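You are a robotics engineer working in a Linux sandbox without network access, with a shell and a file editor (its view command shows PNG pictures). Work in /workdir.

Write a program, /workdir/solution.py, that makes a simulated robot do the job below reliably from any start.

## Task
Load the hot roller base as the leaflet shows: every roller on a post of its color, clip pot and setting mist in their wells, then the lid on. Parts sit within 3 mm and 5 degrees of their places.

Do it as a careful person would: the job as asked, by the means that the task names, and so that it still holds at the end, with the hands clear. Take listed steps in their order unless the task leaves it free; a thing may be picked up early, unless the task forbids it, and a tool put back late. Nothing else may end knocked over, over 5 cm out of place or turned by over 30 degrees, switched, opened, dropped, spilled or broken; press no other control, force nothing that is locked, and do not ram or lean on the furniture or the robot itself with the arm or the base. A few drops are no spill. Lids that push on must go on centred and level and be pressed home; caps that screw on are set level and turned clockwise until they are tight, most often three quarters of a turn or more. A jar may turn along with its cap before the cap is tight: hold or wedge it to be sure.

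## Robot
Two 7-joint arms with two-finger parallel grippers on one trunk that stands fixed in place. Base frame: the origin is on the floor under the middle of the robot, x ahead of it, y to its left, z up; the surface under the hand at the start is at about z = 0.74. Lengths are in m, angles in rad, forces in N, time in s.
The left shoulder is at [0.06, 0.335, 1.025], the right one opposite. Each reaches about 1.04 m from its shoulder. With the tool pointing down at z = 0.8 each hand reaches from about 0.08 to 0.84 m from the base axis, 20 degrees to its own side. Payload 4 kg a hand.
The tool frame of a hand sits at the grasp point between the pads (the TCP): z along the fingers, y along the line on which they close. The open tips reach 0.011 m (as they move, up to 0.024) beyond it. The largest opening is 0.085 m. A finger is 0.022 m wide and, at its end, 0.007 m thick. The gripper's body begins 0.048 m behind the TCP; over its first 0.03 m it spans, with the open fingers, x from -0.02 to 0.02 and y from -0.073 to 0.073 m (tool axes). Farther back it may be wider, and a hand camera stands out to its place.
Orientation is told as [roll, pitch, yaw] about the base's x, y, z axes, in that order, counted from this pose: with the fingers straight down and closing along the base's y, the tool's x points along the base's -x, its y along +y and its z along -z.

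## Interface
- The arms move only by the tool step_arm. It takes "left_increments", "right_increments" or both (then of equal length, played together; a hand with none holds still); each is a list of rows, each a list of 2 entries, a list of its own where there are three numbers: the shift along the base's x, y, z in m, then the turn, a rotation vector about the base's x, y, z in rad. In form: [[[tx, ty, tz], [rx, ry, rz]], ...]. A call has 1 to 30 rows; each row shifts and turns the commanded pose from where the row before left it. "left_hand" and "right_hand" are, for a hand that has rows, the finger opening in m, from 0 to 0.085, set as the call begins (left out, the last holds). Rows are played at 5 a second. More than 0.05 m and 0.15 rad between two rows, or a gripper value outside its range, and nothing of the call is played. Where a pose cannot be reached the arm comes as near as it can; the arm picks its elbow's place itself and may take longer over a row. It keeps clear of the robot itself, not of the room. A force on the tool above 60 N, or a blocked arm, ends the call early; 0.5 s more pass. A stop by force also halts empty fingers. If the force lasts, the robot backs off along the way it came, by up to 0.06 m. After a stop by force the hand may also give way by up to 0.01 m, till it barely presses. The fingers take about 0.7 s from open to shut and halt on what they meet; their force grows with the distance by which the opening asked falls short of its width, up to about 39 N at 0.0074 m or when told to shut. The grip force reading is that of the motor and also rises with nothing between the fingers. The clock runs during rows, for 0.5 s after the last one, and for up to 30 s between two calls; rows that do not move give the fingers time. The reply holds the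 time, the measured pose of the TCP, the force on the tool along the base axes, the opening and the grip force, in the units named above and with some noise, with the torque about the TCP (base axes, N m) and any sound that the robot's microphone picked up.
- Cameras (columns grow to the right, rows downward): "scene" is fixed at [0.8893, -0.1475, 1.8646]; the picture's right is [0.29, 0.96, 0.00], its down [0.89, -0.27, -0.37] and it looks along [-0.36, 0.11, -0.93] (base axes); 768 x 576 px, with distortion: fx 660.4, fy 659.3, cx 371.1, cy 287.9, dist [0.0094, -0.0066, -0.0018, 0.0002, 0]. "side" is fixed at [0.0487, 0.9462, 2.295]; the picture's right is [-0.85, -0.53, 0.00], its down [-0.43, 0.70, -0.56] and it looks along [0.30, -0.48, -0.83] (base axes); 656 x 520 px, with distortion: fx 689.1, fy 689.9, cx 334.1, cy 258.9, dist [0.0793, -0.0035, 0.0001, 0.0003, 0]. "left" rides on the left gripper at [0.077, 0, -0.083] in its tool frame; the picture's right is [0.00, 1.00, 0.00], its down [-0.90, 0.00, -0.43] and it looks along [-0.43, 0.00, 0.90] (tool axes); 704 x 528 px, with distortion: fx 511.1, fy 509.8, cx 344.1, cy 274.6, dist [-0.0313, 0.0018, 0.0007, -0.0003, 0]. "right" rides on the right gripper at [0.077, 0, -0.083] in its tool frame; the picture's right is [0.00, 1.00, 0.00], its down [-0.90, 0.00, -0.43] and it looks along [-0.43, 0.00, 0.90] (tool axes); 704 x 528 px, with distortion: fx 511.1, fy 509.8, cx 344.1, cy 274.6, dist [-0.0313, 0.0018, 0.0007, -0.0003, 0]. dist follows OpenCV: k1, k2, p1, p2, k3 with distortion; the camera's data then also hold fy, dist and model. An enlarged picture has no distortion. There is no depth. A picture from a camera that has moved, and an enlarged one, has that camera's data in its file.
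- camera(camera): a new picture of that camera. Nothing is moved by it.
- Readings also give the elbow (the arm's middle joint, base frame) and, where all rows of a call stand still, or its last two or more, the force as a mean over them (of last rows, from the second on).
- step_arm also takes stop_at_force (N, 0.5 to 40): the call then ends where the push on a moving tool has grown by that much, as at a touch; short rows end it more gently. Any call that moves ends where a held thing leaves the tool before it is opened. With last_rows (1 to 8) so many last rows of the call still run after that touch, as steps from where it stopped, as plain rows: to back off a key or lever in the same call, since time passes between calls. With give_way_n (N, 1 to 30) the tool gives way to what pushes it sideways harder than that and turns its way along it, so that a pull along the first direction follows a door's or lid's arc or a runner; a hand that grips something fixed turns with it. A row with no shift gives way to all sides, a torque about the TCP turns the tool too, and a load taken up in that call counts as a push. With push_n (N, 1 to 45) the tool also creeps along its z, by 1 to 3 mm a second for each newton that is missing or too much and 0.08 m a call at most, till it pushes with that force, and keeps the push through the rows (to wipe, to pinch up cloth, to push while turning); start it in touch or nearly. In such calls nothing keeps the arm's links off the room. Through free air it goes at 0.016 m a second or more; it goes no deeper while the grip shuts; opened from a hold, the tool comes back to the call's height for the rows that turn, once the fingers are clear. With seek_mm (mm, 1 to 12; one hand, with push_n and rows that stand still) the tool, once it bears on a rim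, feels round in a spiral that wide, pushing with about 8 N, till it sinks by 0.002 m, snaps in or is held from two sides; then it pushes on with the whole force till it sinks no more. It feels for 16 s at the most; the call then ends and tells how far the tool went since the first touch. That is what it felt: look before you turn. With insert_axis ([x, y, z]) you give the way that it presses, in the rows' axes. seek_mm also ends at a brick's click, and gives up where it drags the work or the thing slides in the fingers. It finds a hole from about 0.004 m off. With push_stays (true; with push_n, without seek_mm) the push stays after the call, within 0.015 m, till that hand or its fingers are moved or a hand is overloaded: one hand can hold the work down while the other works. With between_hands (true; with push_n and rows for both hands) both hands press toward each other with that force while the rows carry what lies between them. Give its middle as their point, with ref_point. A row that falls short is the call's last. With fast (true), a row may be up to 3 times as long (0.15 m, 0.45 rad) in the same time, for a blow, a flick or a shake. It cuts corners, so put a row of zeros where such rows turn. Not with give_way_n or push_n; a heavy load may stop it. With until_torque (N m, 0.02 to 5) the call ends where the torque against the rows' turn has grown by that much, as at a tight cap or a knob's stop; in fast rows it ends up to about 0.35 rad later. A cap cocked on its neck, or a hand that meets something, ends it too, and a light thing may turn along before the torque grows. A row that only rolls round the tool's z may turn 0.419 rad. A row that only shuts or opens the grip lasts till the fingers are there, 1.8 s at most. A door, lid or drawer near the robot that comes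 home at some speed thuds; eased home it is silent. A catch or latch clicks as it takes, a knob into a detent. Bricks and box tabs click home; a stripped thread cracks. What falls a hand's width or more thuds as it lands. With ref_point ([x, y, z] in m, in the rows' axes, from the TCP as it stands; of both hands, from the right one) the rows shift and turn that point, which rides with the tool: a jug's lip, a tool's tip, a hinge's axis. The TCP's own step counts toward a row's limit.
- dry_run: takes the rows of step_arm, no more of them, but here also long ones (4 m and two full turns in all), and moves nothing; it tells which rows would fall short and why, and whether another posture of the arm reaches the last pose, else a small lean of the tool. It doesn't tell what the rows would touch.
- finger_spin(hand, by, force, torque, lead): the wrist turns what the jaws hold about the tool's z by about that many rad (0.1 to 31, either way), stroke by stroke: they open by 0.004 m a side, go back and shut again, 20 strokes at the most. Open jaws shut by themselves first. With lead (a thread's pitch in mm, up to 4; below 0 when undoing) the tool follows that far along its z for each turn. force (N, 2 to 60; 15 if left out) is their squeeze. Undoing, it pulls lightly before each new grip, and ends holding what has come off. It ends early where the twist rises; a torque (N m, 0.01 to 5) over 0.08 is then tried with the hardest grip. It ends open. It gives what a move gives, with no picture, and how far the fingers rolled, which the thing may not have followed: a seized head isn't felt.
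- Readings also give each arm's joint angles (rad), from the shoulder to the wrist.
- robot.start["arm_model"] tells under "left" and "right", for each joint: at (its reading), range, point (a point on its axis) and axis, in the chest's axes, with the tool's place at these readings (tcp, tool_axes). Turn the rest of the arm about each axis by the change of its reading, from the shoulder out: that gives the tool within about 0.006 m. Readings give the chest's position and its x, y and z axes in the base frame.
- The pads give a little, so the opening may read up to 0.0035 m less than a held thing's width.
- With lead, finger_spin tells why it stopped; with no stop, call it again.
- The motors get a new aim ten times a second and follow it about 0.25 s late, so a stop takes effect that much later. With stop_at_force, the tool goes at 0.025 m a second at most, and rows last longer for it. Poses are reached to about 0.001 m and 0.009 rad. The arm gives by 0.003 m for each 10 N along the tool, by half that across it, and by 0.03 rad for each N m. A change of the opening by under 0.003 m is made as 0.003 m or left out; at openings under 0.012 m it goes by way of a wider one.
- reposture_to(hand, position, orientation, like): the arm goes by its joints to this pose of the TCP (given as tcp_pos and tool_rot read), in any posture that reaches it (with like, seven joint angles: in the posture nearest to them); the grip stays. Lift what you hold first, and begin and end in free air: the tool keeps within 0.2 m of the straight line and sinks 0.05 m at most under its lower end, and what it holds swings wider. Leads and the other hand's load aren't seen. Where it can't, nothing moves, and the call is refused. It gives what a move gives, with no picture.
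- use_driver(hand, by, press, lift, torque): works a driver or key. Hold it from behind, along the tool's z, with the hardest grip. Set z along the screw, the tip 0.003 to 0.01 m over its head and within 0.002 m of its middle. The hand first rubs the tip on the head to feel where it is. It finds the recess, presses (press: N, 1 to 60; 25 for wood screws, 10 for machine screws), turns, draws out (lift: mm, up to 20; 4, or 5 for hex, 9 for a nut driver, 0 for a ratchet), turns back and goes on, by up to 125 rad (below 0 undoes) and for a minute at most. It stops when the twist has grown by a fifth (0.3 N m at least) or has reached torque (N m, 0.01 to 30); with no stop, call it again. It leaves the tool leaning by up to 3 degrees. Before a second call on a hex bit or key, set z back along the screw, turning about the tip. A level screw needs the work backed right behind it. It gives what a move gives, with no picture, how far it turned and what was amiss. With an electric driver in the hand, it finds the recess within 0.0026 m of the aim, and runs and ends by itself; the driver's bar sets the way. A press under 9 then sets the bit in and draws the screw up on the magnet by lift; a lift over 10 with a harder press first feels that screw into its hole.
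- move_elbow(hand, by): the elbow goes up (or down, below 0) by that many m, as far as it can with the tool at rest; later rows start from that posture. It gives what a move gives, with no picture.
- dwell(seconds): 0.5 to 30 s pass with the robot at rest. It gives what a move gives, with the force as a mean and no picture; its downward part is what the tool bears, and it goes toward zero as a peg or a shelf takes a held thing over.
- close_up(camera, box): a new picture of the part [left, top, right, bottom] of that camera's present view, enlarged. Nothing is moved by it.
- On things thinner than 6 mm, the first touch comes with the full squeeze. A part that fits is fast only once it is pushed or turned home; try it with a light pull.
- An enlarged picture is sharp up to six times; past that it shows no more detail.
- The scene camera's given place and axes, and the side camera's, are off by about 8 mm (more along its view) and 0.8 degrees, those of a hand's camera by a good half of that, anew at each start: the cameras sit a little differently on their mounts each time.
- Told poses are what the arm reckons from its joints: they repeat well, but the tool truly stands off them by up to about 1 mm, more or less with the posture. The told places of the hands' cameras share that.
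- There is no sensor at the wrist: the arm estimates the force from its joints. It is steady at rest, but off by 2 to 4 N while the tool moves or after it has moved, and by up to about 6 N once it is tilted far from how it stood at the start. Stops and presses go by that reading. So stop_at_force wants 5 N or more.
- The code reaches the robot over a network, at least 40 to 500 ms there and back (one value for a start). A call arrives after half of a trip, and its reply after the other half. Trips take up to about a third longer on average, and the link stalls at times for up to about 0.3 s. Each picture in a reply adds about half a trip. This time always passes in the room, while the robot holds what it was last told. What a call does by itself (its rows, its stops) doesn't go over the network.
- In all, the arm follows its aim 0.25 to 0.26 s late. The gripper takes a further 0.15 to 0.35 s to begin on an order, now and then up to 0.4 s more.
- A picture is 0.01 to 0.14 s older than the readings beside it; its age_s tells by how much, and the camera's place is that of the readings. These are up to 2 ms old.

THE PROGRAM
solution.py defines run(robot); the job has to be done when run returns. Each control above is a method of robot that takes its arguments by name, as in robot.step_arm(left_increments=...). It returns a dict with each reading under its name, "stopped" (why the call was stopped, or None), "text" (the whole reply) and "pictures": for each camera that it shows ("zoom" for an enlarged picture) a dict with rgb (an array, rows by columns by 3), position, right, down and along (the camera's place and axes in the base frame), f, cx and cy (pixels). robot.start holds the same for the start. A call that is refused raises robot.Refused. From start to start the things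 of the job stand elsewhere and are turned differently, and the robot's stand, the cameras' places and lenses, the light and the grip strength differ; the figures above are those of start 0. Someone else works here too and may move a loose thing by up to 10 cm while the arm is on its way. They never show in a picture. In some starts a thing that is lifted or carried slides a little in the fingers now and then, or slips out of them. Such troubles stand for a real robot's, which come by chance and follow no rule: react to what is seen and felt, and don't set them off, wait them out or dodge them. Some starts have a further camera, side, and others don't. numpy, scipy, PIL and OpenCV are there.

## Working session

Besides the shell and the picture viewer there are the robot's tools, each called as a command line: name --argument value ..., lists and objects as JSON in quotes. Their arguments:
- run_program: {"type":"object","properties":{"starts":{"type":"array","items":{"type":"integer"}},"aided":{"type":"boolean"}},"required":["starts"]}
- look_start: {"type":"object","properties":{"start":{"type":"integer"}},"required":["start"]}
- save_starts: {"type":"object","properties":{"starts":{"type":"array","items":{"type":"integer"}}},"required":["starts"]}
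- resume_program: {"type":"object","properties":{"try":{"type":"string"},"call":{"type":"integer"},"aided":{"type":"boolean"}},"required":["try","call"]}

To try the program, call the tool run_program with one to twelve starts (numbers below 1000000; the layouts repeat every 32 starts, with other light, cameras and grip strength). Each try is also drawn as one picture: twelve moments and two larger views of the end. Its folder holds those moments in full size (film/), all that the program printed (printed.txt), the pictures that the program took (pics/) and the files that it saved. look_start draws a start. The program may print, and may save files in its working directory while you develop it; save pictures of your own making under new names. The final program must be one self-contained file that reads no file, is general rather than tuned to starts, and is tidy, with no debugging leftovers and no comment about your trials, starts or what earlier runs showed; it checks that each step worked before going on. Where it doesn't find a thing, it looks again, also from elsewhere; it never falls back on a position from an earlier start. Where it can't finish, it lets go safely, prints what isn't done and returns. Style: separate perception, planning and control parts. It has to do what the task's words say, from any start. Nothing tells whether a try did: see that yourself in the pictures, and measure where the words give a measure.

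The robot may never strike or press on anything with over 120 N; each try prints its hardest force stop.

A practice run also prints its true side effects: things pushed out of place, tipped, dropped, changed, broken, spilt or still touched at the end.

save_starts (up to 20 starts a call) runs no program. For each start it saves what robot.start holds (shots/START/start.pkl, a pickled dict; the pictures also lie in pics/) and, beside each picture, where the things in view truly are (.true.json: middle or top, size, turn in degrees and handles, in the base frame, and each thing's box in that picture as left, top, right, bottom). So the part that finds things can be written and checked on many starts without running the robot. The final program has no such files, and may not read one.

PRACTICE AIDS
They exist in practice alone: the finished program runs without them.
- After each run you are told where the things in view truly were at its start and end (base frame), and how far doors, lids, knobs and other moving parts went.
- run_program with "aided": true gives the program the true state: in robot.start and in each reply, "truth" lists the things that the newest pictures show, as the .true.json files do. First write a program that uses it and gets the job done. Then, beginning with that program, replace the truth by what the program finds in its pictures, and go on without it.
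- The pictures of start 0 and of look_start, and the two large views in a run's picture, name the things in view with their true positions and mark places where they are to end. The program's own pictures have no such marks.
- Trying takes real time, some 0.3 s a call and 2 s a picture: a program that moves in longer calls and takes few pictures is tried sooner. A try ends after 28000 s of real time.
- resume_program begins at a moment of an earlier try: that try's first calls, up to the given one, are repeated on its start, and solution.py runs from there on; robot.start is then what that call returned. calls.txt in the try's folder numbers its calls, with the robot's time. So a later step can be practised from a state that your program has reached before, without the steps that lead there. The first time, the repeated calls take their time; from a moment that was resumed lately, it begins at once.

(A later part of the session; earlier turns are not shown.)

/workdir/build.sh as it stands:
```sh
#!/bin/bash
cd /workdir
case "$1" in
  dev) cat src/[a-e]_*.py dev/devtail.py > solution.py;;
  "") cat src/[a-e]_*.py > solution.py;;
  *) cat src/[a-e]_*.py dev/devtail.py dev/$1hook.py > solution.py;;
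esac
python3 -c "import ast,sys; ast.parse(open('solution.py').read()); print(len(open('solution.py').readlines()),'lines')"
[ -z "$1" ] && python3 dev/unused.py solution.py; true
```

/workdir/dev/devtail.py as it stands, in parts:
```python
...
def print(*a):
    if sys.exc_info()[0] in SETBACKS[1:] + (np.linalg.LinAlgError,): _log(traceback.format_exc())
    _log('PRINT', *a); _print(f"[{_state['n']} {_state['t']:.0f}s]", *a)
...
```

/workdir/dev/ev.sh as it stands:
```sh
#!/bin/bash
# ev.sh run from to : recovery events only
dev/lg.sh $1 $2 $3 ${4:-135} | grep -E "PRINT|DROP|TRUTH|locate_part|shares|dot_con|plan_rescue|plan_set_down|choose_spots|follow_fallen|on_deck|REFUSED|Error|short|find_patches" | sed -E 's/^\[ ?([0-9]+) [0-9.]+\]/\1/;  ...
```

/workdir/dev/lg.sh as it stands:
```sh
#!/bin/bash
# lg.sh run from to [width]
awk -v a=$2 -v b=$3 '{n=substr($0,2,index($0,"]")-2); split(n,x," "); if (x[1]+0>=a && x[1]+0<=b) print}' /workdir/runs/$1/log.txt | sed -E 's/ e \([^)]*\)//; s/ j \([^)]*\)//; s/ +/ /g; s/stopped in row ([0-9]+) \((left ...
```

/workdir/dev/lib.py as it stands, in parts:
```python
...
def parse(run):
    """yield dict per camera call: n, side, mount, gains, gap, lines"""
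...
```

resume_program --try "044_start74" --call 427 --aided true

```text
start 74: the program ran to its end; ended at 1651 s after 455 calls; force stops 0; side effects: none; picture: runs/048_start74/film.png
truly, at the start (base frame, m): hot roller base middle [0.525, 0.015, 0.787], turned 161.0 degrees; large hot roller middle [0.588, 0.293, 0.775], turned -160.0 degrees; large hot roller middle [0.421, 0.272, 0.771], turned -107.0 degrees; large hot roller middle [0.58, 0.205, 0.771], turned 164.0 degrees; large hot roller middle [0.587, 0.452, 0.775], turned -90.0 degrees; medium hot roller middle [0.647, 0.394, 0.775], turned -90.0 degrees; medium hot roller middle [0.563, 0.386, 0.775], turned -91.0 degrees; medium hot roller middle [0.527, 0.452, 0.775], turned -90.0 degrees; medium hot roller middle [0.51, 0.352, 0.775], turned -53.0 degrees; small hot roller middle [0.445, 0.41, 0.771], turned -156.0 degrees; small hot roller middle [0.654, 0.293, 0.775], turned -8.0 degrees; small hot roller middle [0.474, 0.458, 0.771], turned -173.0 degrees; small hot roller middle [0.71, 0.256, 0.775], turned 4.0 degrees; clip pot middle [0.725, 0.375, 0.768], turned 93.0 degrees; setting mist middle [0.643, 0.456, 0.78], turned -123.0 degrees; roller set lid middle [0.6, -0.313, 0.794], turned -81.0 degrees
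truly, at the end (base frame, m): hot roller base middle [0.525, 0.015, 0.787], turned 161.0 degrees; large hot roller middle [0.561, -0.055, 0.817], turned -10.0 degrees; large hot roller middle [0.454, -0.019, 0.817], turned 117.0 degrees; large hot roller middle [0.613, -0.074, 0.817], turned 141.0 degrees; large hot roller middle [0.507, -0.038, 0.817], turned -147.0 degrees; medium hot roller middle [0.578, -0.003, 0.817], turned 12.0 degrees; medium hot roller middle [0.525, 0.014, 0.817], turned -168.0 degrees; medium hot roller middle [0.631, -0.022, 0.817], turned 57.0 degrees; medium hot roller middle [0.472, 0.034, 0.817], turned -120.0 degrees; small hot roller middle [0.489, 0.086, 0.817], turned 125.0 degrees; small hot roller middle [0.542, 0.067, 0.817], turned -18.0 degrees; small hot roller middle [0.648, 0.03, 0.817], turned 143.0 degrees; small hot roller middle [0.596, 0.049, 0.817], turned 156.0 degrees; clip pot middle [0.406, 0.019, 0.798], turned 47.0 degrees; setting mist middle [0.429, 0.086, 0.81], turned -169.0 degrees; roller set lid middle [0.525, 0.014, 0.828], turned -19.0 degrees
[24 831s] the small roller: a fallen part has rolled on; trying again
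[455 1651s] The base is loaded and the lid is on.
calls 455 sim 1651 cpu 64 room (0.21, 'left', 191) elbows 0
```

```bash
cd /workdir; ./build.sh; dev/ev.sh $(ls runs | tail -1) 0 200 | grep -vE "plan_rescue None|dot_con|shares|choose_spots|find_patches" | cut -c1-130 | head -50
```

```text
2460 lines
12 locate_part small near (649 6 799) -> mid (645.1 5.4 799.6) ax (-1.00 0.03 0.01)
21 plan_set_down (458.7 224.8 807.6) angles (48 -5 0) clear 20.0 ax (-0.00 -0.00 1.00)
21 plan_rescue (647.9 31.2 849.6) angles (101 -5 0) w 25 clear 11.7 stand -5
24 follow_fallen None
24 PRINT the small: a fallen part has rolled on; trying again
43 plan_set_down (462.0 221.8 807.6) angles (48 -5 0) clear 20.0 ax (-0.00 -0.00 1.00)
43 plan_rescue (647.4 30.4 849.6) angles (-191 -5 0) w 25 clear 7.2 stand -5
46 follow_fallen (0.0 0.0 0.0)
50 plan_set_down (461.6 221.6 808.4) angles (48 -5 -0) clear 20.0 ax (-0.00 0.00 1.00)
62 T small [0.462, 0.22, 0.771] yaw -172.0 tilt 0
71 plan_set_down (400.4 505.0 806.9) angles (72 -10 0) clear 20.0 ax (-0.00 -0.00 1.00)
71 plan_rescue (629.8 -20.2 848.9) angles (113 -10 0) w 31 clear 6.2 stand -10
74 follow_fallen (0.0 0.0 0.0)
78 plan_set_down (441.4 314.4 807.6) angles (48 -10 0) clear 20.0 ax (0.00 0.00 1.00)
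90 T medium [0.441, 0.314, 0.771] yaw 98.0 tilt 0
98 plan_set_down (534.7 307.4 807.1) angles (12 -0 0) clear 20.0 ax (0.00 0.00 1.00)
98 plan_rescue (577.5 -3.7 849.1) angles (113 -0 0) w 31 clear 8.9 stand 0
101 follow_fallen (1.5 -1.5 0.0)
105 plan_set_down (534.5 307.7 807.5) angles (48 -0 -0) clear 20.0 ax (0.00 -0.00 1.00)
116 T medium [0.537, 0.308, 0.775] yaw 124.0 tilt 0
123 plan_set_down (540.7 185.9 766.4) angles (-60 -0 0) clear 16.7 ax (0.87 0.50 -0.00)
123 plan_rescue (645.3 8.1 808.8) angles (88 -30 1) w 62 clear 6.9 stand 127
127 follow_fallen (0.0 0.0 0.0)
131 plan_set_down (540.3 186.2 767.9) angles (-60 -0 0) clear 16.8 ax (0.87 0.50 -0.00)
143 T small [0.542, 0.183, 0.753] yaw 120.0 tilt 90
163 locate_part small near (542 182 753) -> mid (542.0 182.3 753.4) ax (-0.87 -0.49 0.01)
173 plan_set_down (417.8 -253.7 779.6) angles (-36 75 -0) clear 20.0 ax (-0.00 0.00 1.00)
173 plan_rescue (538.7 180.4 771.4) angles (-150 -15 0) w 25 clear 8.9 stand 75
177 follow_fallen (0.0 0.0 0.0)
181 plan_set_down (417.1 -253.9 779.8) angles (-36 75 0) clear 20.0 ax (0.00 -0.00 1.00)
194 T small [0.432, -0.267, 0.771] yaw -47.0 tilt 0
```

```bash
cd /workdir && md5sum solution.py /tmp/solution_v6b.py && wc -l solution.py && python3 -c "import ast;ast.parse(open('solution.py').read());print('ok')" && grep -n -i "truth\|open(\|pickle\|imwrite\|\.save(" solution.py | head; ls
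```

```text
7dd4aaceaa43e972a436b9e2942d50e2  solution.py
7dd4aaceaa43e972a436b9e2942d50e2  /tmp/solution_v6b.py
2460 solution.py
ok
build.sh
dev
pics
runs
shots
solution.py
src
start0
```

run_program --starts '[242,243,244,245,246,247,248,249,250,251]'

```text
start 242: the program ran to its end; ended at 708 s after 463 calls; force stops 0; side effects: none; picture: runs/049_start242/film.png
truly, at the start (base frame, m): hot roller base middle [0.599, -0.063, 0.787], turned 84.0 degrees; large hot roller middle [0.508, 0.254, 0.771], turned 69.0 degrees; large hot roller middle [0.577, 0.394, 0.775], turned -90.0 degrees; large hot roller middle [0.679, 0.443, 0.775], turned 83.0 degrees; large hot roller middle [0.501, 0.323, 0.771], turned 50.0 degrees; medium hot roller middle [0.792, 0.211, 0.771], turned 106.0 degrees; medium hot roller middle [0.633, 0.333, 0.775], turned -134.0 degrees; medium hot roller middle [0.603, 0.467, 0.775], turned -8.0 degrees; medium hot roller middle [0.502, 0.395, 0.771], turned 47.0 degrees; small hot roller middle [0.636, 0.389, 0.775], turned -55.0 degrees; small hot roller middle [0.751, 0.47, 0.775], turned -38.0 degrees; small hot roller middle [0.481, 0.461, 0.771], turned 89.0 degrees; small hot roller middle [0.608, 0.215, 0.771], turned 142.0 degrees; clip pot middle [0.763, 0.415, 0.768], turned -90.0 degrees; setting mist middle [0.748, 0.35, 0.78], turned 93.0 degrees; roller set lid middle [0.668, -0.407, 0.794], turned 177.0 degrees
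truly, at the end (base frame, m): hot roller base middle [0.599, -0.063, 0.787], turned 84.0 degrees; large hot roller middle [0.545, -0.057, 0.817], turned 7.0 degrees; large hot roller middle [0.539, -0.112, 0.817], turned -158.0 degrees; large hot roller middle [0.551, -0.001, 0.817], turned 41.0 degrees; large hot roller middle [0.534, -0.168, 0.817], turned -5.0 degrees; medium hot roller middle [0.588, -0.174, 0.817], turned 66.0 degrees; medium hot roller middle [0.599, -0.062, 0.817], turned -132.0 degrees; medium hot roller middle [0.606, -0.007, 0.817], turned -53.0 degrees; medium hot roller middle [0.594, -0.118, 0.817], turned 33.0 degrees; small hot roller middle [0.661, -0.013, 0.817], turned -91.0 degrees; small hot roller middle [0.642, -0.18, 0.817], turned -111.0 degrees; small hot roller middle [0.649, -0.125, 0.817], turned 25.0 degrees; small hot roller middle [0.655, -0.069, 0.817], turned 106.0 degrees; clip pot middle [0.579, 0.054, 0.798], turned 165.0 degrees; setting mist middle [0.648, 0.045, 0.81], turned 31.0 degrees; roller set lid middle [0.598, -0.063, 0.828], turned -96.0 degrees
The base is loaded and the lid is on.

start 243: the program ran to its end; ended at 573 s after 454 calls; force stops 0; side effects: none; picture: runs/049_start243/film.png
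truly, at the start (base frame, m): hot roller base middle [0.537, 0.105, 0.787], turned -11.0 degrees; large hot roller middle [0.538, 0.515, 0.775], turned 40.0 degrees; large hot roller middle [0.527, 0.444, 0.775], turned -90.0 degrees; large hot roller middle [0.647, 0.328, 0.775], turned -90.0 degrees; large hot roller middle [0.454, 0.39, 0.771], turned 174.0 degrees; medium hot roller middle [0.724, 0.494, 0.775], turned -51.0 degrees; medium hot roller middle [0.549, 0.317, 0.775], turned -81.0 degrees; medium hot roller middle [0.454, 0.454, 0.771], turned -18.0 degrees; medium hot roller middle [0.448, 0.324, 0.771], turned -57.0 degrees; small hot roller middle [0.527, 0.386, 0.775], turned -90.0 degrees; small hot roller middle [0.536, 0.259, 0.771], turned -87.0 degrees; small hot roller middle [0.587, 0.444, 0.775], turned -90.0 degrees; small hot roller middle [0.688, 0.524, 0.775], turned -169.0 degrees; clip pot middle [0.719, 0.427, 0.768], turned -13.0 degrees; setting mist middle [0.646, 0.379, 0.78], turned -80.0 degrees; roller set lid middle [0.532, -0.304, 0.794], turned -19.0 degrees
truly, at the end (base frame, m): hot roller base middle [0.537, 0.105, 0.787], turned -11.0 degrees; large hot roller middle [0.603, 0.148, 0.817], turned -15.0 degrees; large hot roller middle [0.548, 0.158, 0.817], turned -153.0 degrees; large hot roller middle [0.438, 0.18, 0.817], turned -151.0 degrees; large hot roller middle [0.493, 0.169, 0.817], turned 111.0 degrees; medium hot roller middle [0.538, 0.105, 0.817], turned -65.0 degrees; medium hot roller middle [0.427, 0.126, 0.817], turned -18.0 degrees; medium hot roller middle [0.592, 0.094, 0.817], turned -124.0 degrees; medium hot roller middle [0.482, 0.115, 0.817], turned -158.0 degrees; small hot roller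 middle [0.416, 0.072, 0.817], turned -169.0 degrees; small hot roller middle [0.472, 0.061, 0.817], turned -136.0 degrees; small hot roller middle [0.527, 0.051, 0.817], turned -169.0 degrees; small hot roller middle [0.582, 0.04, 0.817], turned 121.0 degrees; clip pot middle [0.654, 0.117, 0.798], turned -41.0 degrees; setting mist middle [0.641, 0.048, 0.81], turned -110.0 degrees; roller set lid middle [0.537, 0.105, 0.828], turned -11.0 degrees
The base is loaded and the lid is on.

start 244: the program ran to its end; ended at 638 s after 456 calls; force stops 0; side effects: none; picture: runs/049_start244/film.png
truly, at the start (base frame, m): hot roller base middle [0.646, 0.009, 0.787], turned -96.0 degrees; large hot roller middle [0.492, 0.403, 0.771], turned 38.0 degrees; large hot roller middle [0.636, 0.462, 0.775], turned -38.0 degrees; large hot roller middle [0.758, 0.271, 0.775], turned -174.0 degrees; large hot roller middle [0.486, 0.481, 0.771], turned -70.0 degrees; medium hot roller middle [0.708, 0.339, 0.775], turned 175.0 degrees; medium hot roller middle [0.503, 0.273, 0.771], turned 173.0 degrees; medium hot roller middle [0.475, 0.331, 0.771], turned -69.0 degrees; medium hot roller middle [0.637, 0.278, 0.775], turned -90.0 degrees; small hot roller middle [0.556, 0.324, 0.775], turned 50.0 degrees; small hot roller middle [0.68, 0.388, 0.775], turned -38.0 degrees; small hot roller middle [0.623, 0.357, 0.775], turned -150.0 degrees; small hot roller middle [0.577, 0.22, 0.771], turned 56.0 degrees; clip pot middle [0.763, 0.454, 0.768], turned -96.0 degrees; setting mist middle [0.76, 0.21, 0.776], turned -162.0 degrees; roller set lid middle [0.626, -0.342, 0.794], turned 88.0 degrees
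truly, at the end (base frame, m): hot roller base middle [0.646, 0.009, 0.787], turned -96.0 degrees; large hot roller middle [0.706, 0.058, 0.817], turned -44.0 degrees; large hot roller middle [0.701, 0.003, 0.817], turned -126.0 degrees; large hot roller middle [0.695, -0.053, 0.817], turned 170.0 degrees; large hot roller middle [0.712, 0.114, 0.817], turned -96.0 degrees; medium hot roller middle [0.652, 0.064, 0.817], turned -170.0 degrees; medium hot roller middle [0.646, 0.009, 0.817], turned -169.0 degrees; medium hot roller middle [0.64, -0.048, 0.817], turned -92.0 degrees; medium hot roller middle [0.658, 0.12, 0.817], turned -103.0 degrees; small hot roller middle [0.586, -0.042, 0.817], turned 55.0 degrees; small hot roller middle [0.603, 0.125, 0.817], turned -64.0 degrees; small hot roller middle [0.597, 0.069, 0.817], turned -148.0 degrees; small hot roller middle [0.591, 0.014, 0.817], turned 18.0 degrees; clip pot middle [0.668, -0.106, 0.798], turned 173.0 degrees; setting mist middle [0.6, -0.1, 0.81], turned 114.0 degrees; roller set lid middle [0.646, 0.009, 0.828], turned 84.0 degrees
The base is loaded and the lid is on.

start 245: the program ran to its end; ended at 607 s after 454 calls; force stops 0; side effects: none; picture: runs/049_start245/film.png
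truly, at the start (base frame, m): hot roller base middle [0.586, 0.066, 0.787], turned -89.0 degrees; large hot roller middle [0.435, 0.496, 0.771], turned -93.0 degrees; large hot roller middle [0.452, 0.373, 0.771], turned 138.0 degrees; large hot roller middle [0.643, 0.27, 0.771], turned -82.0 degrees; large hot roller middle [0.587, 0.502, 0.775], turned -90.0 degrees; medium hot roller middle [0.718, 0.264, 0.771], turned 71.0 degrees; medium hot roller middle [0.527, 0.328, 0.775], turned -90.0 degrees; medium hot roller middle [0.532, 0.464, 0.775], turned -13.0 degrees; medium hot roller middle [0.584, 0.346, 0.775], turned -169.0 degrees; small hot roller middle [0.446, 0.441, 0.771], turned 133.0 degrees; small hot roller middle [0.736, 0.524, 0.775], turned -38.0 degrees; small hot roller middle [0.52, 0.513, 0.775], turned 15.0 degrees; small hot roller middle [0.668, 0.497, 0.775], turned 48.0 degrees; clip pot middle [0.731, 0.445, 0.768], turned 76.0 degrees; setting mist middle [0.606, 0.431, 0.78], turned 17.0 degrees; roller set lid middle [0.601, -0.3, 0.794], turned -92.0 degrees
truly, at the end (base frame, m): hot roller base middle [0.586, 0.066, 0.787], turned -89.0 degrees; large hot roller middle [0.639, 0.179, 0.817], turned 154.0 degrees; large hot roller middle [0.64, 0.123, 0.817], turned 47.0 degrees; large hot roller middle [0.642, 0.01, 0.817], turned -106.0 degrees; large hot roller middle [0.641, 0.066, 0.817], turned -143.0 degrees; medium hot roller middle [0.587, 0.009, 0.817], turned 46.0 degrees; medium hot roller middle [0.584, 0.178, 0.817], turned -125.0 degrees; medium hot roller middle [0.586, 0.066, 0.817], turned -114.0 degrees; medium hot roller middle [0.585, 0.122, 0.817], turned -174.0 degrees; small hot roller middle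 [0.529, 0.177, 0.817], turned 64.0 degrees; small hot roller middle [0.53, 0.121, 0.817], turned -75.0 degrees; small hot roller middle [0.531, 0.065, 0.817], turned -36.0 degrees; small hot roller middle [0.532, 0.008, 0.817], turned -2.0 degrees; clip pot middle [0.623, -0.047, 0.798], turned -31.0 degrees; setting mist middle [0.553, -0.048, 0.81], turned -75.0 degrees; roller set lid middle [0.586, 0.066, 0.828], turned -89.0 degrees
The base is loaded and the lid is on.

start 246: the program ran to its end; ended at 727 s after 436 calls; force stops 0; side effects: none; picture: runs/049_start246/film.png
truly, at the start (base frame, m): hot roller base middle [0.6, -0.038, 0.787], turned -167.0 degrees; large hot roller middle [0.484, 0.216, 0.771], turned 103.0 degrees; large hot roller middle [0.489, 0.295, 0.771], turned 135.0 degrees; large hot roller middle [0.697, 0.178, 0.775], turned -90.0 degrees; large hot roller middle [0.64, 0.245, 0.775], turned 106.0 degrees; medium hot roller middle [0.697, 0.294, 0.775], turned -90.0 degrees; medium hot roller middle [0.638, 0.188, 0.775], turned 11.0 degrees; medium hot roller middle [0.633, 0.352, 0.775], turned 144.0 degrees; medium hot roller middle [0.561, 0.371, 0.775], turned -15.0 degrees; small hot roller middle [0.584, 0.267, 0.775], turned 113.0 degrees; small hot roller middle [0.697, 0.352, 0.775], turned -90.0 degrees; small hot roller middle [0.483, 0.378, 0.771], turned -101.0 degrees; small hot roller middle [0.697, 0.236, 0.775], turned -90.0 degrees; clip pot middle [0.763, 0.315, 0.768], turned -90.0 degrees; setting mist middle [0.772, 0.213, 0.78], turned 173.0 degrees; roller set lid middle [0.576, -0.4, 0.794], turned -135.0 degrees
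truly, at the end (base frame, m): hot roller base middle [0.6, -0.038, 0.787], turned -167.0 degrees; large hot roller middle [0.667, -0.08, 0.817], turned 94.0 degrees; large hot roller middle [0.722, -0.067, 0.817], turned 109.0 degrees; large hot roller middle [0.612, -0.092, 0.817], turned -70.0 degrees; large hot roller middle [0.558, -0.104, 0.817], turned 129.0 degrees; medium hot roller middle [0.655, -0.026, 0.817], turned -173.0 degrees; medium hot roller middle [0.71, -0.014, 0.817], turned -19.0 degrees; medium hot roller middle [0.601, -0.038, 0.817], turned 108.0 degrees; medium hot roller middle [0.546, -0.051, 0.817], turned -57.0 degrees; small hot roller middle [0.588, 0.015, 0.817], turned 89.0 degrees; small hot roller middle [0.643, 0.028, 0.817], turned -119.0 degrees; small hot roller middle [0.533, 0.002, 0.817], turned -151.0 degrees; small hot roller middle [0.697, 0.04, 0.817], turned -114.0 degrees; clip pot middle [0.497, -0.097, 0.798], turned -103.0 degrees; setting mist middle [0.481, -0.028, 0.81], turned 147.0 degrees; roller set lid middle [0.6, -0.038, 0.828], turned -167.0 degrees
The base is loaded and the lid is on.

start 247: the program ran to its end; ended at 1039 s after 677 calls; force stops 0; side effects: none; picture: runs/049_start247/film.png
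truly, at the start (base frame, m): hot roller base middle [0.678, -0.01, 0.787], turned 179.0 degrees; large hot roller middle [0.687, 0.236, 0.775], turned -90.0 degrees; large hot roller middle [0.522, 0.246, 0.771], turned -35.0 degrees; large hot roller middle [0.747, 0.178, 0.775], turned -90.0 degrees; large hot roller middle [0.553, 0.313, 0.771], turned -54.0 degrees; medium hot roller middle [0.694, 0.118, 0.771], turned 80.0 degrees; medium hot roller middle [0.614, 0.231, 0.775], turned 6.0 degrees; medium hot roller middle [0.667, 0.343, 0.775], turned 135.0 degrees; medium hot roller middle [0.534, 0.183, 0.771], turned -54.0 degrees; small hot roller middle [0.617, 0.299, 0.775], turned -68.0 degrees; small hot roller middle [0.758, 0.271, 0.775], turned -114.0 degrees; small hot roller middle [0.687, 0.294, 0.775], turned -90.0 degrees; small hot roller middle [0.831, 0.169, 0.775], turned -111.0 degrees; clip pot middle [0.813, 0.315, 0.768], turned -90.0 degrees; setting mist middle [0.836, 0.227, 0.78], turned 116.0 degrees; roller set lid middle [0.64, -0.367, 0.794], turned -3.0 degrees
truly, at the end (base frame, m): hot roller base middle [0.678, -0.011, 0.787], turned 179.0 degrees; large hot roller middle [0.622, -0.065, 0.817], turned -81.0 degrees; large hot roller middle [0.734, -0.066, 0.817], turned -44.0 degrees; large hot roller middle [0.79, -0.067, 0.817], turned -119.0 degrees; large hot roller middle [0.678, -0.065, 0.817], turned -82.0 degrees; medium hot roller middle [0.622, -0.009, 0.817], turned -116.0 degrees; medium hot roller middle [0.791, -0.011, 0.817], turned -43.0 degrees; medium hot roller middle [0.734, -0.011, 0.817], turned 128.0 degrees; medium hot roller middle [0.678, -0.01, 0.817], turned -126.0 degrees; small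 hot roller middle [0.735, 0.044, 0.817], turned -111.0 degrees; small hot roller middle [0.679, 0.045, 0.817], turned -149.0 degrees; small hot roller middle [0.791, 0.044, 0.817], turned -126.0 degrees; small hot roller middle [0.623, 0.045, 0.817], turned -177.0 degrees; clip pot middle [0.565, -0.042, 0.798], turned -115.0 degrees; setting mist middle [0.566, 0.028, 0.81], turned 91.0 degrees; roller set lid middle [0.677, -0.01, 0.828], turned -1.0 degrees
the medium roller: it slipped out of the fingers; trying again
the medium roller: the fingers met something on the way down; trying again
the medium roller: the fingers did not close on it; trying again
the lid: it slipped out of the fingers; trying again
The base is loaded and the lid is on.

start 248: the program ran to its end; ended at 698 s after 472 calls; force stops 0; side effects: none; picture: runs/049_start248/film.png
truly, at the start (base frame, m): hot roller base middle [0.561, -0.089, 0.787], turned -99.0 degrees; large hot roller middle [0.573, 0.287, 0.775], turned 59.0 degrees; large hot roller middle [0.427, 0.245, 0.771], turned 87.0 degrees; large hot roller middle [0.682, 0.225, 0.775], turned -157.0 degrees; large hot roller middle [0.587, 0.352, 0.775], turned -90.0 degrees; medium hot roller middle [0.524, 0.123, 0.771], turned -56.0 degrees; medium hot roller middle [0.527, 0.178, 0.775], turned -90.0 degrees; medium hot roller middle [0.433, 0.366, 0.771], turned 83.0 degrees; medium hot roller middle [0.437, 0.183, 0.771], turned -137.0 degrees; small hot roller middle [0.58, 0.158, 0.775], turned 118.0 degrees; small hot roller middle [0.641, 0.334, 0.775], turned -19.0 degrees; small hot roller middle [0.451, 0.295, 0.771], turned -80.0 degrees; small hot roller middle [0.706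, 0.369, 0.775], turned -13.0 degrees; clip pot middle [0.713, 0.315, 0.768], turned -90.0 degrees; setting mist middle [0.706, 0.163, 0.78], turned 98.0 degrees; roller set lid middle [0.604, -0.445, 0.794], turned -93.0 degrees
truly, at the end (base frame, m): hot roller base middle [0.562, -0.089, 0.787], turned -99.0 degrees; large hot roller middle [0.624, -0.043, 0.817], turned 1.0 degrees; large hot roller middle [0.608, -0.153, 0.817], turned 99.0 degrees; large hot roller middle [0.634, 0.013, 0.817], turned -172.0 degrees; large hot roller middle [0.616, -0.098, 0.817], turned -170.0 degrees; medium hot roller middle [0.562, -0.089, 0.817], turned -82.0 degrees; medium hot roller middle [0.571, -0.034, 0.817], turned -38.0 degrees; medium hot roller middle [0.553, -0.145, 0.817], turned 25.0 degrees; medium hot roller middle [0.579, 0.021, 0.817], turned -175.0 degrees; small hot roller middle [0.516, -0.026, 0.817], turned 83.0 degrees; small hot roller middle [0.525, 0.03, 0.817], turned -52.0 degrees; small hot roller middle [0.507, -0.081, 0.817], turned -161.0 degrees; small hot roller middle [0.499, -0.136, 0.817], turned -134.0 degrees; clip pot middle [0.579, -0.206, 0.798], turned -179.0 degrees; setting mist middle [0.508, -0.195, 0.81], turned 19.0 degrees; roller set lid middle [0.561, -0.089, 0.828], turned 81.0 degrees
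The base is loaded and the lid is on.

start 249: the program ran to its end; ended at 637 s after 458 calls; force stops 0; side effects: none; picture: runs/049_start249/film.png
truly, at the start (base frame, m): hot roller base middle [0.511, 0.01, 0.787], turned 30.0 degrees; large hot roller middle [0.587, 0.336, 0.775], turned -90.0 degrees; large hot roller middle [0.53, 0.43, 0.775], turned -109.0 degrees; large hot roller middle [0.647, 0.278, 0.775], turned -90.0 degrees; large hot roller middle [0.451, 0.464, 0.771], turned 95.0 degrees; medium hot roller middle [0.71, 0.47, 0.775], turned 19.0 degrees; medium hot roller middle [0.527, 0.278, 0.775], turned -90.0 degrees; medium hot roller middle [0.589, 0.261, 0.775], turned -88.0 degrees; medium hot roller middle [0.472, 0.327, 0.771], turned -123.0 degrees; small hot roller middle [0.527, 0.336, 0.775], turned -90.0 degrees; small hot roller middle [0.696, 0.367, 0.775], turned -165.0 degrees; small hot roller middle [0.443, 0.39, 0.771], turned 114.0 degrees; small hot roller middle [0.665, 0.213, 0.771], turned -90.0 degrees; clip pot middle [0.731, 0.285, 0.768], turned -12.0 degrees; setting mist middle [0.623, 0.391, 0.78], turned 141.0 degrees; roller set lid middle [0.535, -0.351, 0.794], turned 151.0 degrees
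truly, at the end (base frame, m): hot roller base middle [0.511, 0.01, 0.787], turned 30.0 degrees; large hot roller middle [0.386, 0.003, 0.817], turned -96.0 degrees; large hot roller middle [0.434, 0.03, 0.817], turned -124.0 degrees; large hot roller middle [0.533, 0.085, 0.817], turned -112.0 degrees; large hot roller middle [0.484, 0.058, 0.817], turned 48.0 degrees; medium hot roller middle [0.56, 0.038, 0.817], turned -33.0 degrees; medium hot roller middle [0.462, -0.018, 0.817], turned -114.0 degrees; medium hot roller middle [0.511, 0.011, 0.817], turned -101.0 degrees; medium hot roller middle [0.414, -0.046, 0.817], turned 162.0 degrees; small hot roller middle [0.489, -0.066, 0.817], turned -133.0 degrees; small hot roller middle [0.587, -0.01, 0.817], turned 159.0 degrees; small hot roller middle [0.441, -0.093, 0.817], turned 19.0 degrees; small hot roller middle [0.539, -0.038, 0.817], turned -116.0 degrees; clip pot middle [0.593, 0.096, 0.798], turned -133.0 degrees; setting mist middle [0.627, 0.035, 0.81], turned 152.0 degrees; roller set lid middle [0.509, 0.009, 0.828], turned -151.0 degrees
The base is loaded and the lid is on.

start 250: the program ran to its end; ended at 682 s after 438 calls; force stops 0; side effects: none; picture: runs/049_start250/film.png
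truly, at the start (base frame, m): hot roller base middle [0.6, -0.073, 0.787], turned 170.0 degrees; large hot roller middle [0.637, 0.24, 0.775], turned -90.0 degrees; large hot roller middle [0.485, 0.247, 0.771], turned -21.0 degrees; large hot roller middle [0.75, 0.176, 0.775], turned -180.0 degrees; large hot roller middle [0.578, 0.282, 0.775], turned 109.0 degrees; medium hot roller middle [0.697, 0.298, 0.775], turned -90.0 degrees; medium hot roller middle [0.471, 0.352, 0.771], turned 61.0 degrees; medium hot roller middle [0.576, 0.356, 0.775], turned -90.0 degrees; medium hot roller middle [0.637, 0.182, 0.775], turned -90.0 degrees; small hot roller middle [0.577, 0.196, 0.775], turned -21.0 degrees; small hot roller middle [0.766, 0.375, 0.775], turned 42.0 degrees; small hot roller middle [0.483, 0.163, 0.771], turned 18.0 degrees; small hot roller middle [0.64, 0.112, 0.771], turned 24.0 degrees; clip pot middle [0.763, 0.32, 0.768], turned -90.0 degrees; setting mist middle [0.746, 0.261, 0.78], turned -106.0 degrees; roller set lid middle [0.645, -0.382, 0.794], turned -94.0 degrees
truly, at the end (base frame, m): hot roller base middle [0.6, -0.073, 0.787], turned 170.0 degrees; large hot roller middle [0.535, -0.118, 0.817], turned -95.0 degrees; large hot roller middle [0.646, -0.137, 0.817], turned -49.0 degrees; large hot roller middle [0.701, -0.148, 0.817], turned 157.0 degrees; large hot roller middle [0.591, -0.127, 0.817], turned 73.0 degrees; medium hot roller middle [0.656, -0.083, 0.817], turned -146.0 degrees; medium hot roller middle [0.545, -0.063, 0.817], turned -25.0 degrees; medium hot roller middle [0.601, -0.074, 0.817], turned -150.0 degrees; medium hot roller middle [0.711, -0.093, 0.817], turned -139.0 degrees; small hot roller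 middle [0.721, -0.039, 0.817], turned -55.0 degrees; small hot roller middle [0.555, -0.009, 0.817], turned -63.0 degrees; small hot roller middle [0.666, -0.029, 0.817], turned 19.0 degrees; small hot roller middle [0.61, -0.019, 0.817], turned 28.0 degrees; clip pot middle [0.483, -0.086, 0.798], turned -78.0 degrees; setting mist middle [0.495, -0.018, 0.81], turned -139.0 degrees; roller set lid middle [0.599, -0.073, 0.828], turned -10.0 degrees
The base is loaded and the lid is on.

start 251: the program ran to its end; ended at 650 s after 485 calls; force stops 0; side effects: none; picture: runs/049_start251/film.png
truly, at the start (base frame, m): hot roller base middle [0.546, -0.134, 0.787], turned 164.0 degrees; large hot roller middle [0.587, 0.236, 0.775], turned -90.0 degrees; large hot roller middle [0.446, 0.263, 0.771], turned 73.0 degrees; large hot roller middle [0.666, 0.161, 0.775], turned -11.0 degrees; large hot roller middle [0.587, 0.352, 0.775], turned -90.0 degrees; medium hot roller middle [0.657, 0.106, 0.771], turned 15.0 degrees; medium hot roller middle [0.527, 0.178, 0.775], turned -90.0 degrees; medium hot roller middle [0.422, 0.159, 0.771], turned -78.0 degrees; medium hot roller middle [0.42, 0.363, 0.771], turned -16.0 degrees; small hot roller middle [0.524, 0.342, 0.775], turned -26.0 degrees; small hot roller middle [0.647, 0.352, 0.775], turned -90.0 degrees; small hot roller middle [0.587, 0.294, 0.775], turned -90.0 degrees; small hot roller middle [0.588, 0.107, 0.771], turned -75.0 degrees; clip pot middle [0.713, 0.315, 0.768], turned -90.0 degrees; setting mist middle [0.737, 0.248, 0.78], turned 117.0 degrees; roller set lid middle [0.535, -0.454, 0.794], turned -24.0 degrees
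truly, at the end (base frame, m): hot roller base middle [0.546, -0.134, 0.787], turned 164.0 degrees; large hot roller middle [0.639, -0.218, 0.817], turned -88.0 degrees; large hot roller middle [0.585, -0.203, 0.817], turned -1.0 degrees; large hot roller middle [0.477, -0.172, 0.817], turned -5.0 degrees; large hot roller middle [0.531, -0.187, 0.817], turned 178.0 degrees; medium hot roller middle [0.6, -0.15, 0.817], turned -30.0 degrees; medium hot roller middle [0.655, -0.165, 0.817], turned -149.0 degrees; medium hot roller middle [0.492, -0.12, 0.817], turned -147.0 degrees; medium hot roller middle [0.546, -0.135, 0.817], turned -139.0 degrees; small hot roller middle [0.507, -0.066, 0.817], turned -84.0 degrees; small hot roller middle [0.669, -0.113, 0.817], turned -164.0 degrees; small hot roller middle [0.561, -0.082, 0.817], turned -139.0 degrees; small hot roller middle [0.615, -0.097, 0.817], turned -73.0 degrees; clip pot middle [0.428, -0.136, 0.798], turned -130.0 degrees; setting mist middle [0.447, -0.069, 0.81], turned 78.0 degrees; roller set lid middle [0.547, -0.135, 0.828], turned -16.0 degrees
The base is loaded and the lid is on.
```

```bash
cd /workdir && cut -c1-220 dev/judge.py | head -60; ls runs/049_start247 runs/049_start247/film; cat runs/049_start247/printed.txt | head -20
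```

```text
import sys; sys.path.insert(0,'/workdir/dev')
from lib import *
# base x y yaw | 4 large, 4 medium, 4 small, pot, mist (x y) | lid x y yaw ; mm and degrees
R={200:"607 179 174|656 119 545 130 601 124 712 112 550 185 663 174 607 179 719 167 613 234 556 240 669 228 724 221 490 157 497 228|605 178 174",
201:"630 24 -91|685 23 688 135 684 -33 686 78 632 136 631 80 629 -33 630 25 575 25 577 138 576 81 574 -31 662 -90 592 -89|630 23 -91",
202:"525 15 161|454 -19 507 -37 613 -74 560 -56 631 -21 525 14 578 -3 471 33 490 86 596 50 542 67 649 31 407 20 429 86|523 15 -19",
203:"519 98 -133|560 60 598 101 521 19 637 141 558 138 481 56 597 179 519 98 480 135 557 217 440 95 518 176 466 -9 416 40|519 97 47",
204:"565 25 179|508 -29 676 -33 563 -30 620 -32 564 25 509 26 621 23 677 22 510 82 678 77 566 79 622 79 451 -7 452 64|564 25 178",
205:"599 -144 -172|551 -207 662 -191 607 -199 718 -183 710 -129 599 -144 544 -152 655 -137 647 -82 536 -98 591 -90 703 -74 492 -193 483 -124|599 -142 8",
206:"606 2 23|482 9 637 74 534 31 585 52 504 -42 658 23 607 2 554 -20 577 -71 628 -49 524 -93 680 -27 697 78 725 13|607 2 -157",
207:"557 -141 6|551 -87 440 -98 607 -82 495 -93 502 -147 557 -142 445 -153 613 -136 451 -208 619 -191 507 -202 563 -197 666 -96 672 -165|557 -141 -174",
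208:"610 -5 -161|734 -21 628 -57 681 -39 575 -76 664 13 557 -23 717 31 610 -5 699 83 593 47 645 66 539 29 514 -73 491 -8|610 -5 -161",
209:"620 72 -89|675 73 673 129 672 185 676 17 621 16 618 128 617 184 620 72 561 182 565 70 566 15 563 126 657 -39 587 -42|619 72 -89"}
kinds=[LARGE]*4+[MEDIUM]*4+[SMALL]*4+[POT,MIST]
for s,t in R.items():
    b,p,l=(np.array(x.split(),float) for x in t.split('|')); p=p.reshape(-1,2)
    base=Pose.level([*b[:2]/1000,0],deg(b[2]))
    sl=[min((x for x in SLOTS if x.kind is k),key=lambda x:np.linalg.norm(base.apply(x.mouth)[:2]*1000-q)) for k,q in zip(kinds,p)]
    def res(x): return (Pose.level([*(b[:2]+x[:2])/1000,0],deg(b[2]+x[2])).apply([q.mouth for q in sl])[:,:2]*1000-p).ravel()
    x=least_squares(res,np.zeros(3),bounds=(-.5,.5)).x
    print(s,'slots',len(set(sl)),'worst part %.1f mm'%np.linalg.norm(res(x).reshape(-1,2),axis=1).max(),'lid %.1f mm'%np.linalg.norm(l[:2]-b[:2]-x[:2]),'(plain %.1f)'%np.linalg.norm(l[:2]-b[:2]),'%.0f deg'%wrap(l[2]-b[2]
runs/049_start247:
calls.txt
film
film.png
pics
printed.txt
solution.py

runs/049_start247/film:
00_0s.png
01_45s.png
02_94s.png
03_128s.png
04_181s.png
05_252s.png
06_349s.png
07_492s.png
08_677s.png
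09_792s.png
10_927s.png
11_1039s.png
the medium roller: it slipped out of the fingers; trying again
the medium roller: the fingers met something on the way down; trying again
the medium roller: the fingers did not close on it; trying again
the lid: it slipped out of the fingers; trying again
The base is loaded and the lid is on.
```

View /workdir/runs/049_start247/film.png

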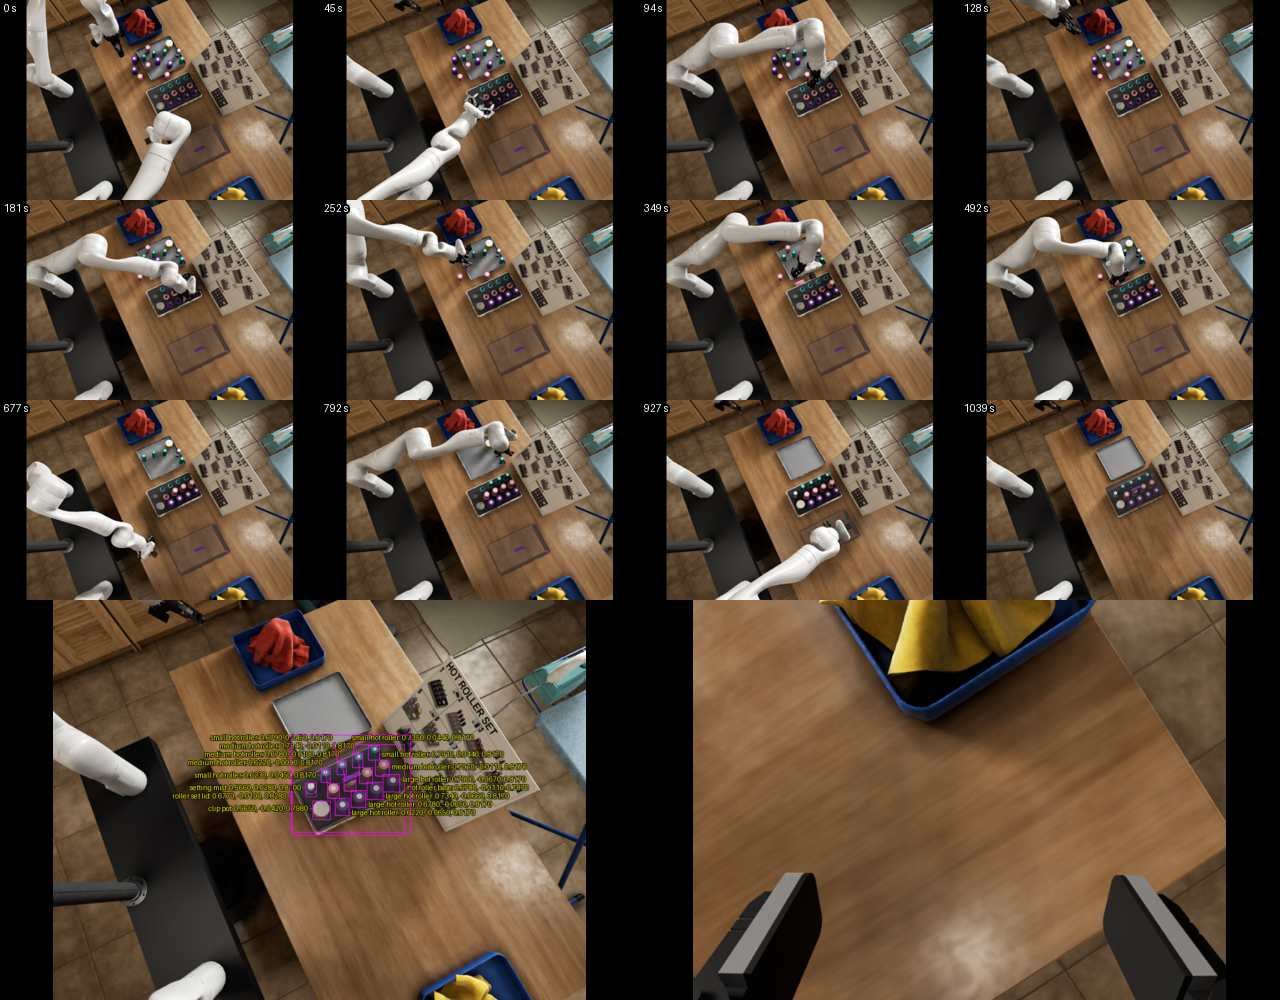

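View /workdir/runs/049_start249/film.png

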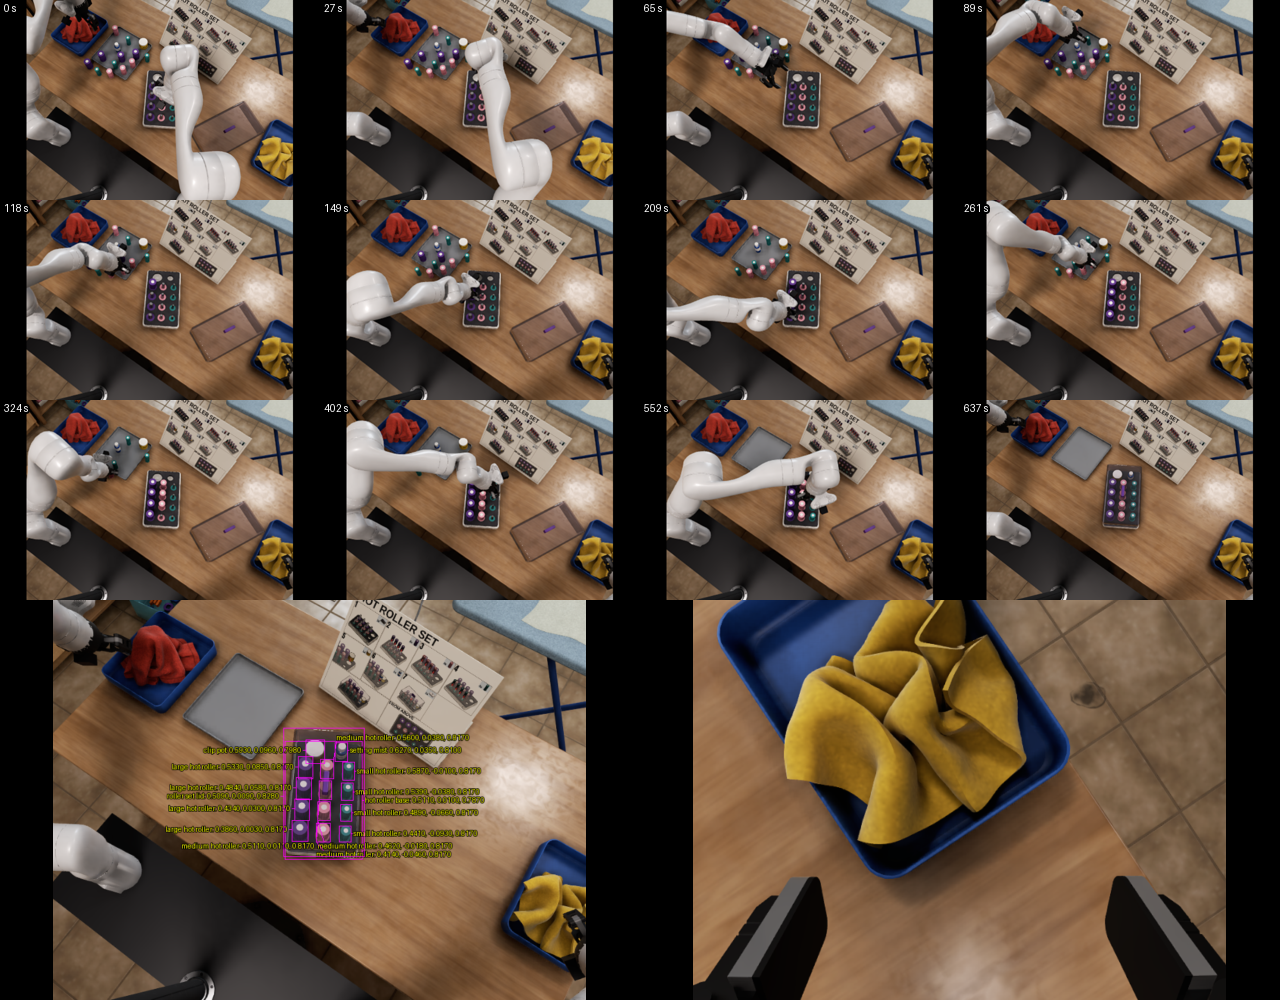

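```bash
cd /workdir && python3 - <<'E'
src=open('dev/judge.py').read()
a=src.index('R={'); b=src.index('kinds=')
R='''R={242:"599 -63 84|545 -57 539 -112 551 -1 534 -168 588 -174 599 -62 606 -7 594 -118 661 -13 642 -180 649 -125 655 -69 579 54 648 45|598 -63 -96",
243:"537 105 -11|603 148 548 158 438 180 493 169 538 105 427 126 592 94 482 115 416 72 472 61 527 51 582 40 654 117 641 48|537 105 -11",
244:"646 9 -96|706 58 701 3 695 -53 712 114 652 64 646 9 640 -48 658 120 586 -42 603 125 597 69 591 14 668 -106 600 -100|646 9 84",
245:"586 66 -89|639 179 640 123 642 10 641 66 587 9 584 178 586 66 585 122 529 177 530 121 531 65 532 8 623 -47 553 -48|586 66 -89",
246:"600 -38 -167|667 -80 722 -67 612 -92 558 -104 655 -26 710 -14 601 -38 546 -51 588 15 643 28 533 2 697 40 497 -97 481 -28|600 -38 -167",
247:"678 -11 179|622 -65 734 -66 790 -67 678 -65 622 -9 791 -11 734 -11 678 -10 735 44 679 45 791 44 623 45 565 -42 566 28|677 -10 -1",
248:"562 -89 -99|624 -43 608 -153 634 13 616 -98 562 -89 571 -34 553 -145 579 21 516 -26 525 30 507 -81 499 -136 579 -206 508 -195|561 -89 81",
249:"511 10 30|386 3 434 30 533 85 484 58 560 38 462 -18 511 11 414 -46 489 -66 587 -10 441 -93 539 -38 593 96 627 35|509 9 -151",
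250:"600 -73 170|535 -118 646 -137 701 -148 591 -127 656 -83 545 -63 601 -74 711 -93 721 -39 555 -9 666 -29 610 -19 483 -86 495 -18|599 -73 -10",
251:"546 -134 164|639 -218 585 -203 477 -172 531 -187 600 -150 655 -165 492 -120 546 -135 507 -66 669 -113 561 -82 615 -97 428 -136 447 -69|547 -135 -16"}
'''
open('dev/judge2.py','w').write(src[:a]+R+src[b:])
E
python3 dev/judge2.py; md5sum solution.py runs/049_start242/solution.py; grep -n "#" solution.py | grep -i "start \|trial\|run \|earlier\|debug\|seen in" | head
python3 - <<'E'
from PIL import Image
import glob
ims=[Image.open(sorted(glob.glob(f'/workdir/runs/049_start{s}/film/*.png'))[-1]).convert('RGB') for s in range(242,252)]
W,H=400,300
o=Image.new('RGB',(W*4,H*3))
for i,m in enumerate(ims): o.paste(m.resize((W,H)),((i%4)*W,(i//4)*H))
o.save('/tmp/ends.png')
E
```

```text
242 slots 14 worst part 1.4 mm lid 1.5 mm (plain 1.0) 0 deg
243 slots 14 worst part 0.8 mm lid 0.5 mm (plain 0.0) 0 deg
244 slots 14 worst part 1.4 mm lid 0.5 mm (plain 0.0) 0 deg
245 slots 14 worst part 0.7 mm lid 0.4 mm (plain 0.0) 0 deg
246 slots 14 worst part 1.4 mm lid 0.5 mm (plain 0.0) 0 deg
247 slots 14 worst part 1.3 mm lid 1.5 mm (plain 1.4) 0 deg
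248 slots 14 worst part 1.0 mm lid 0.9 mm (plain 1.0) 0 deg
249 slots 14 worst part 1.2 mm lid 2.3 mm (plain 2.2) -1 deg
250 slots 14 worst part 0.9 mm lid 1.5 mm (plain 1.0) 0 deg
251 slots 14 worst part 1.2 mm lid 1.0 mm (plain 1.4) 0 deg
7dd4aaceaa43e972a436b9e2942d50e2  solution.py
7dd4aaceaa43e972a436b9e2942d50e2  runs/049_start242/solution.py
```

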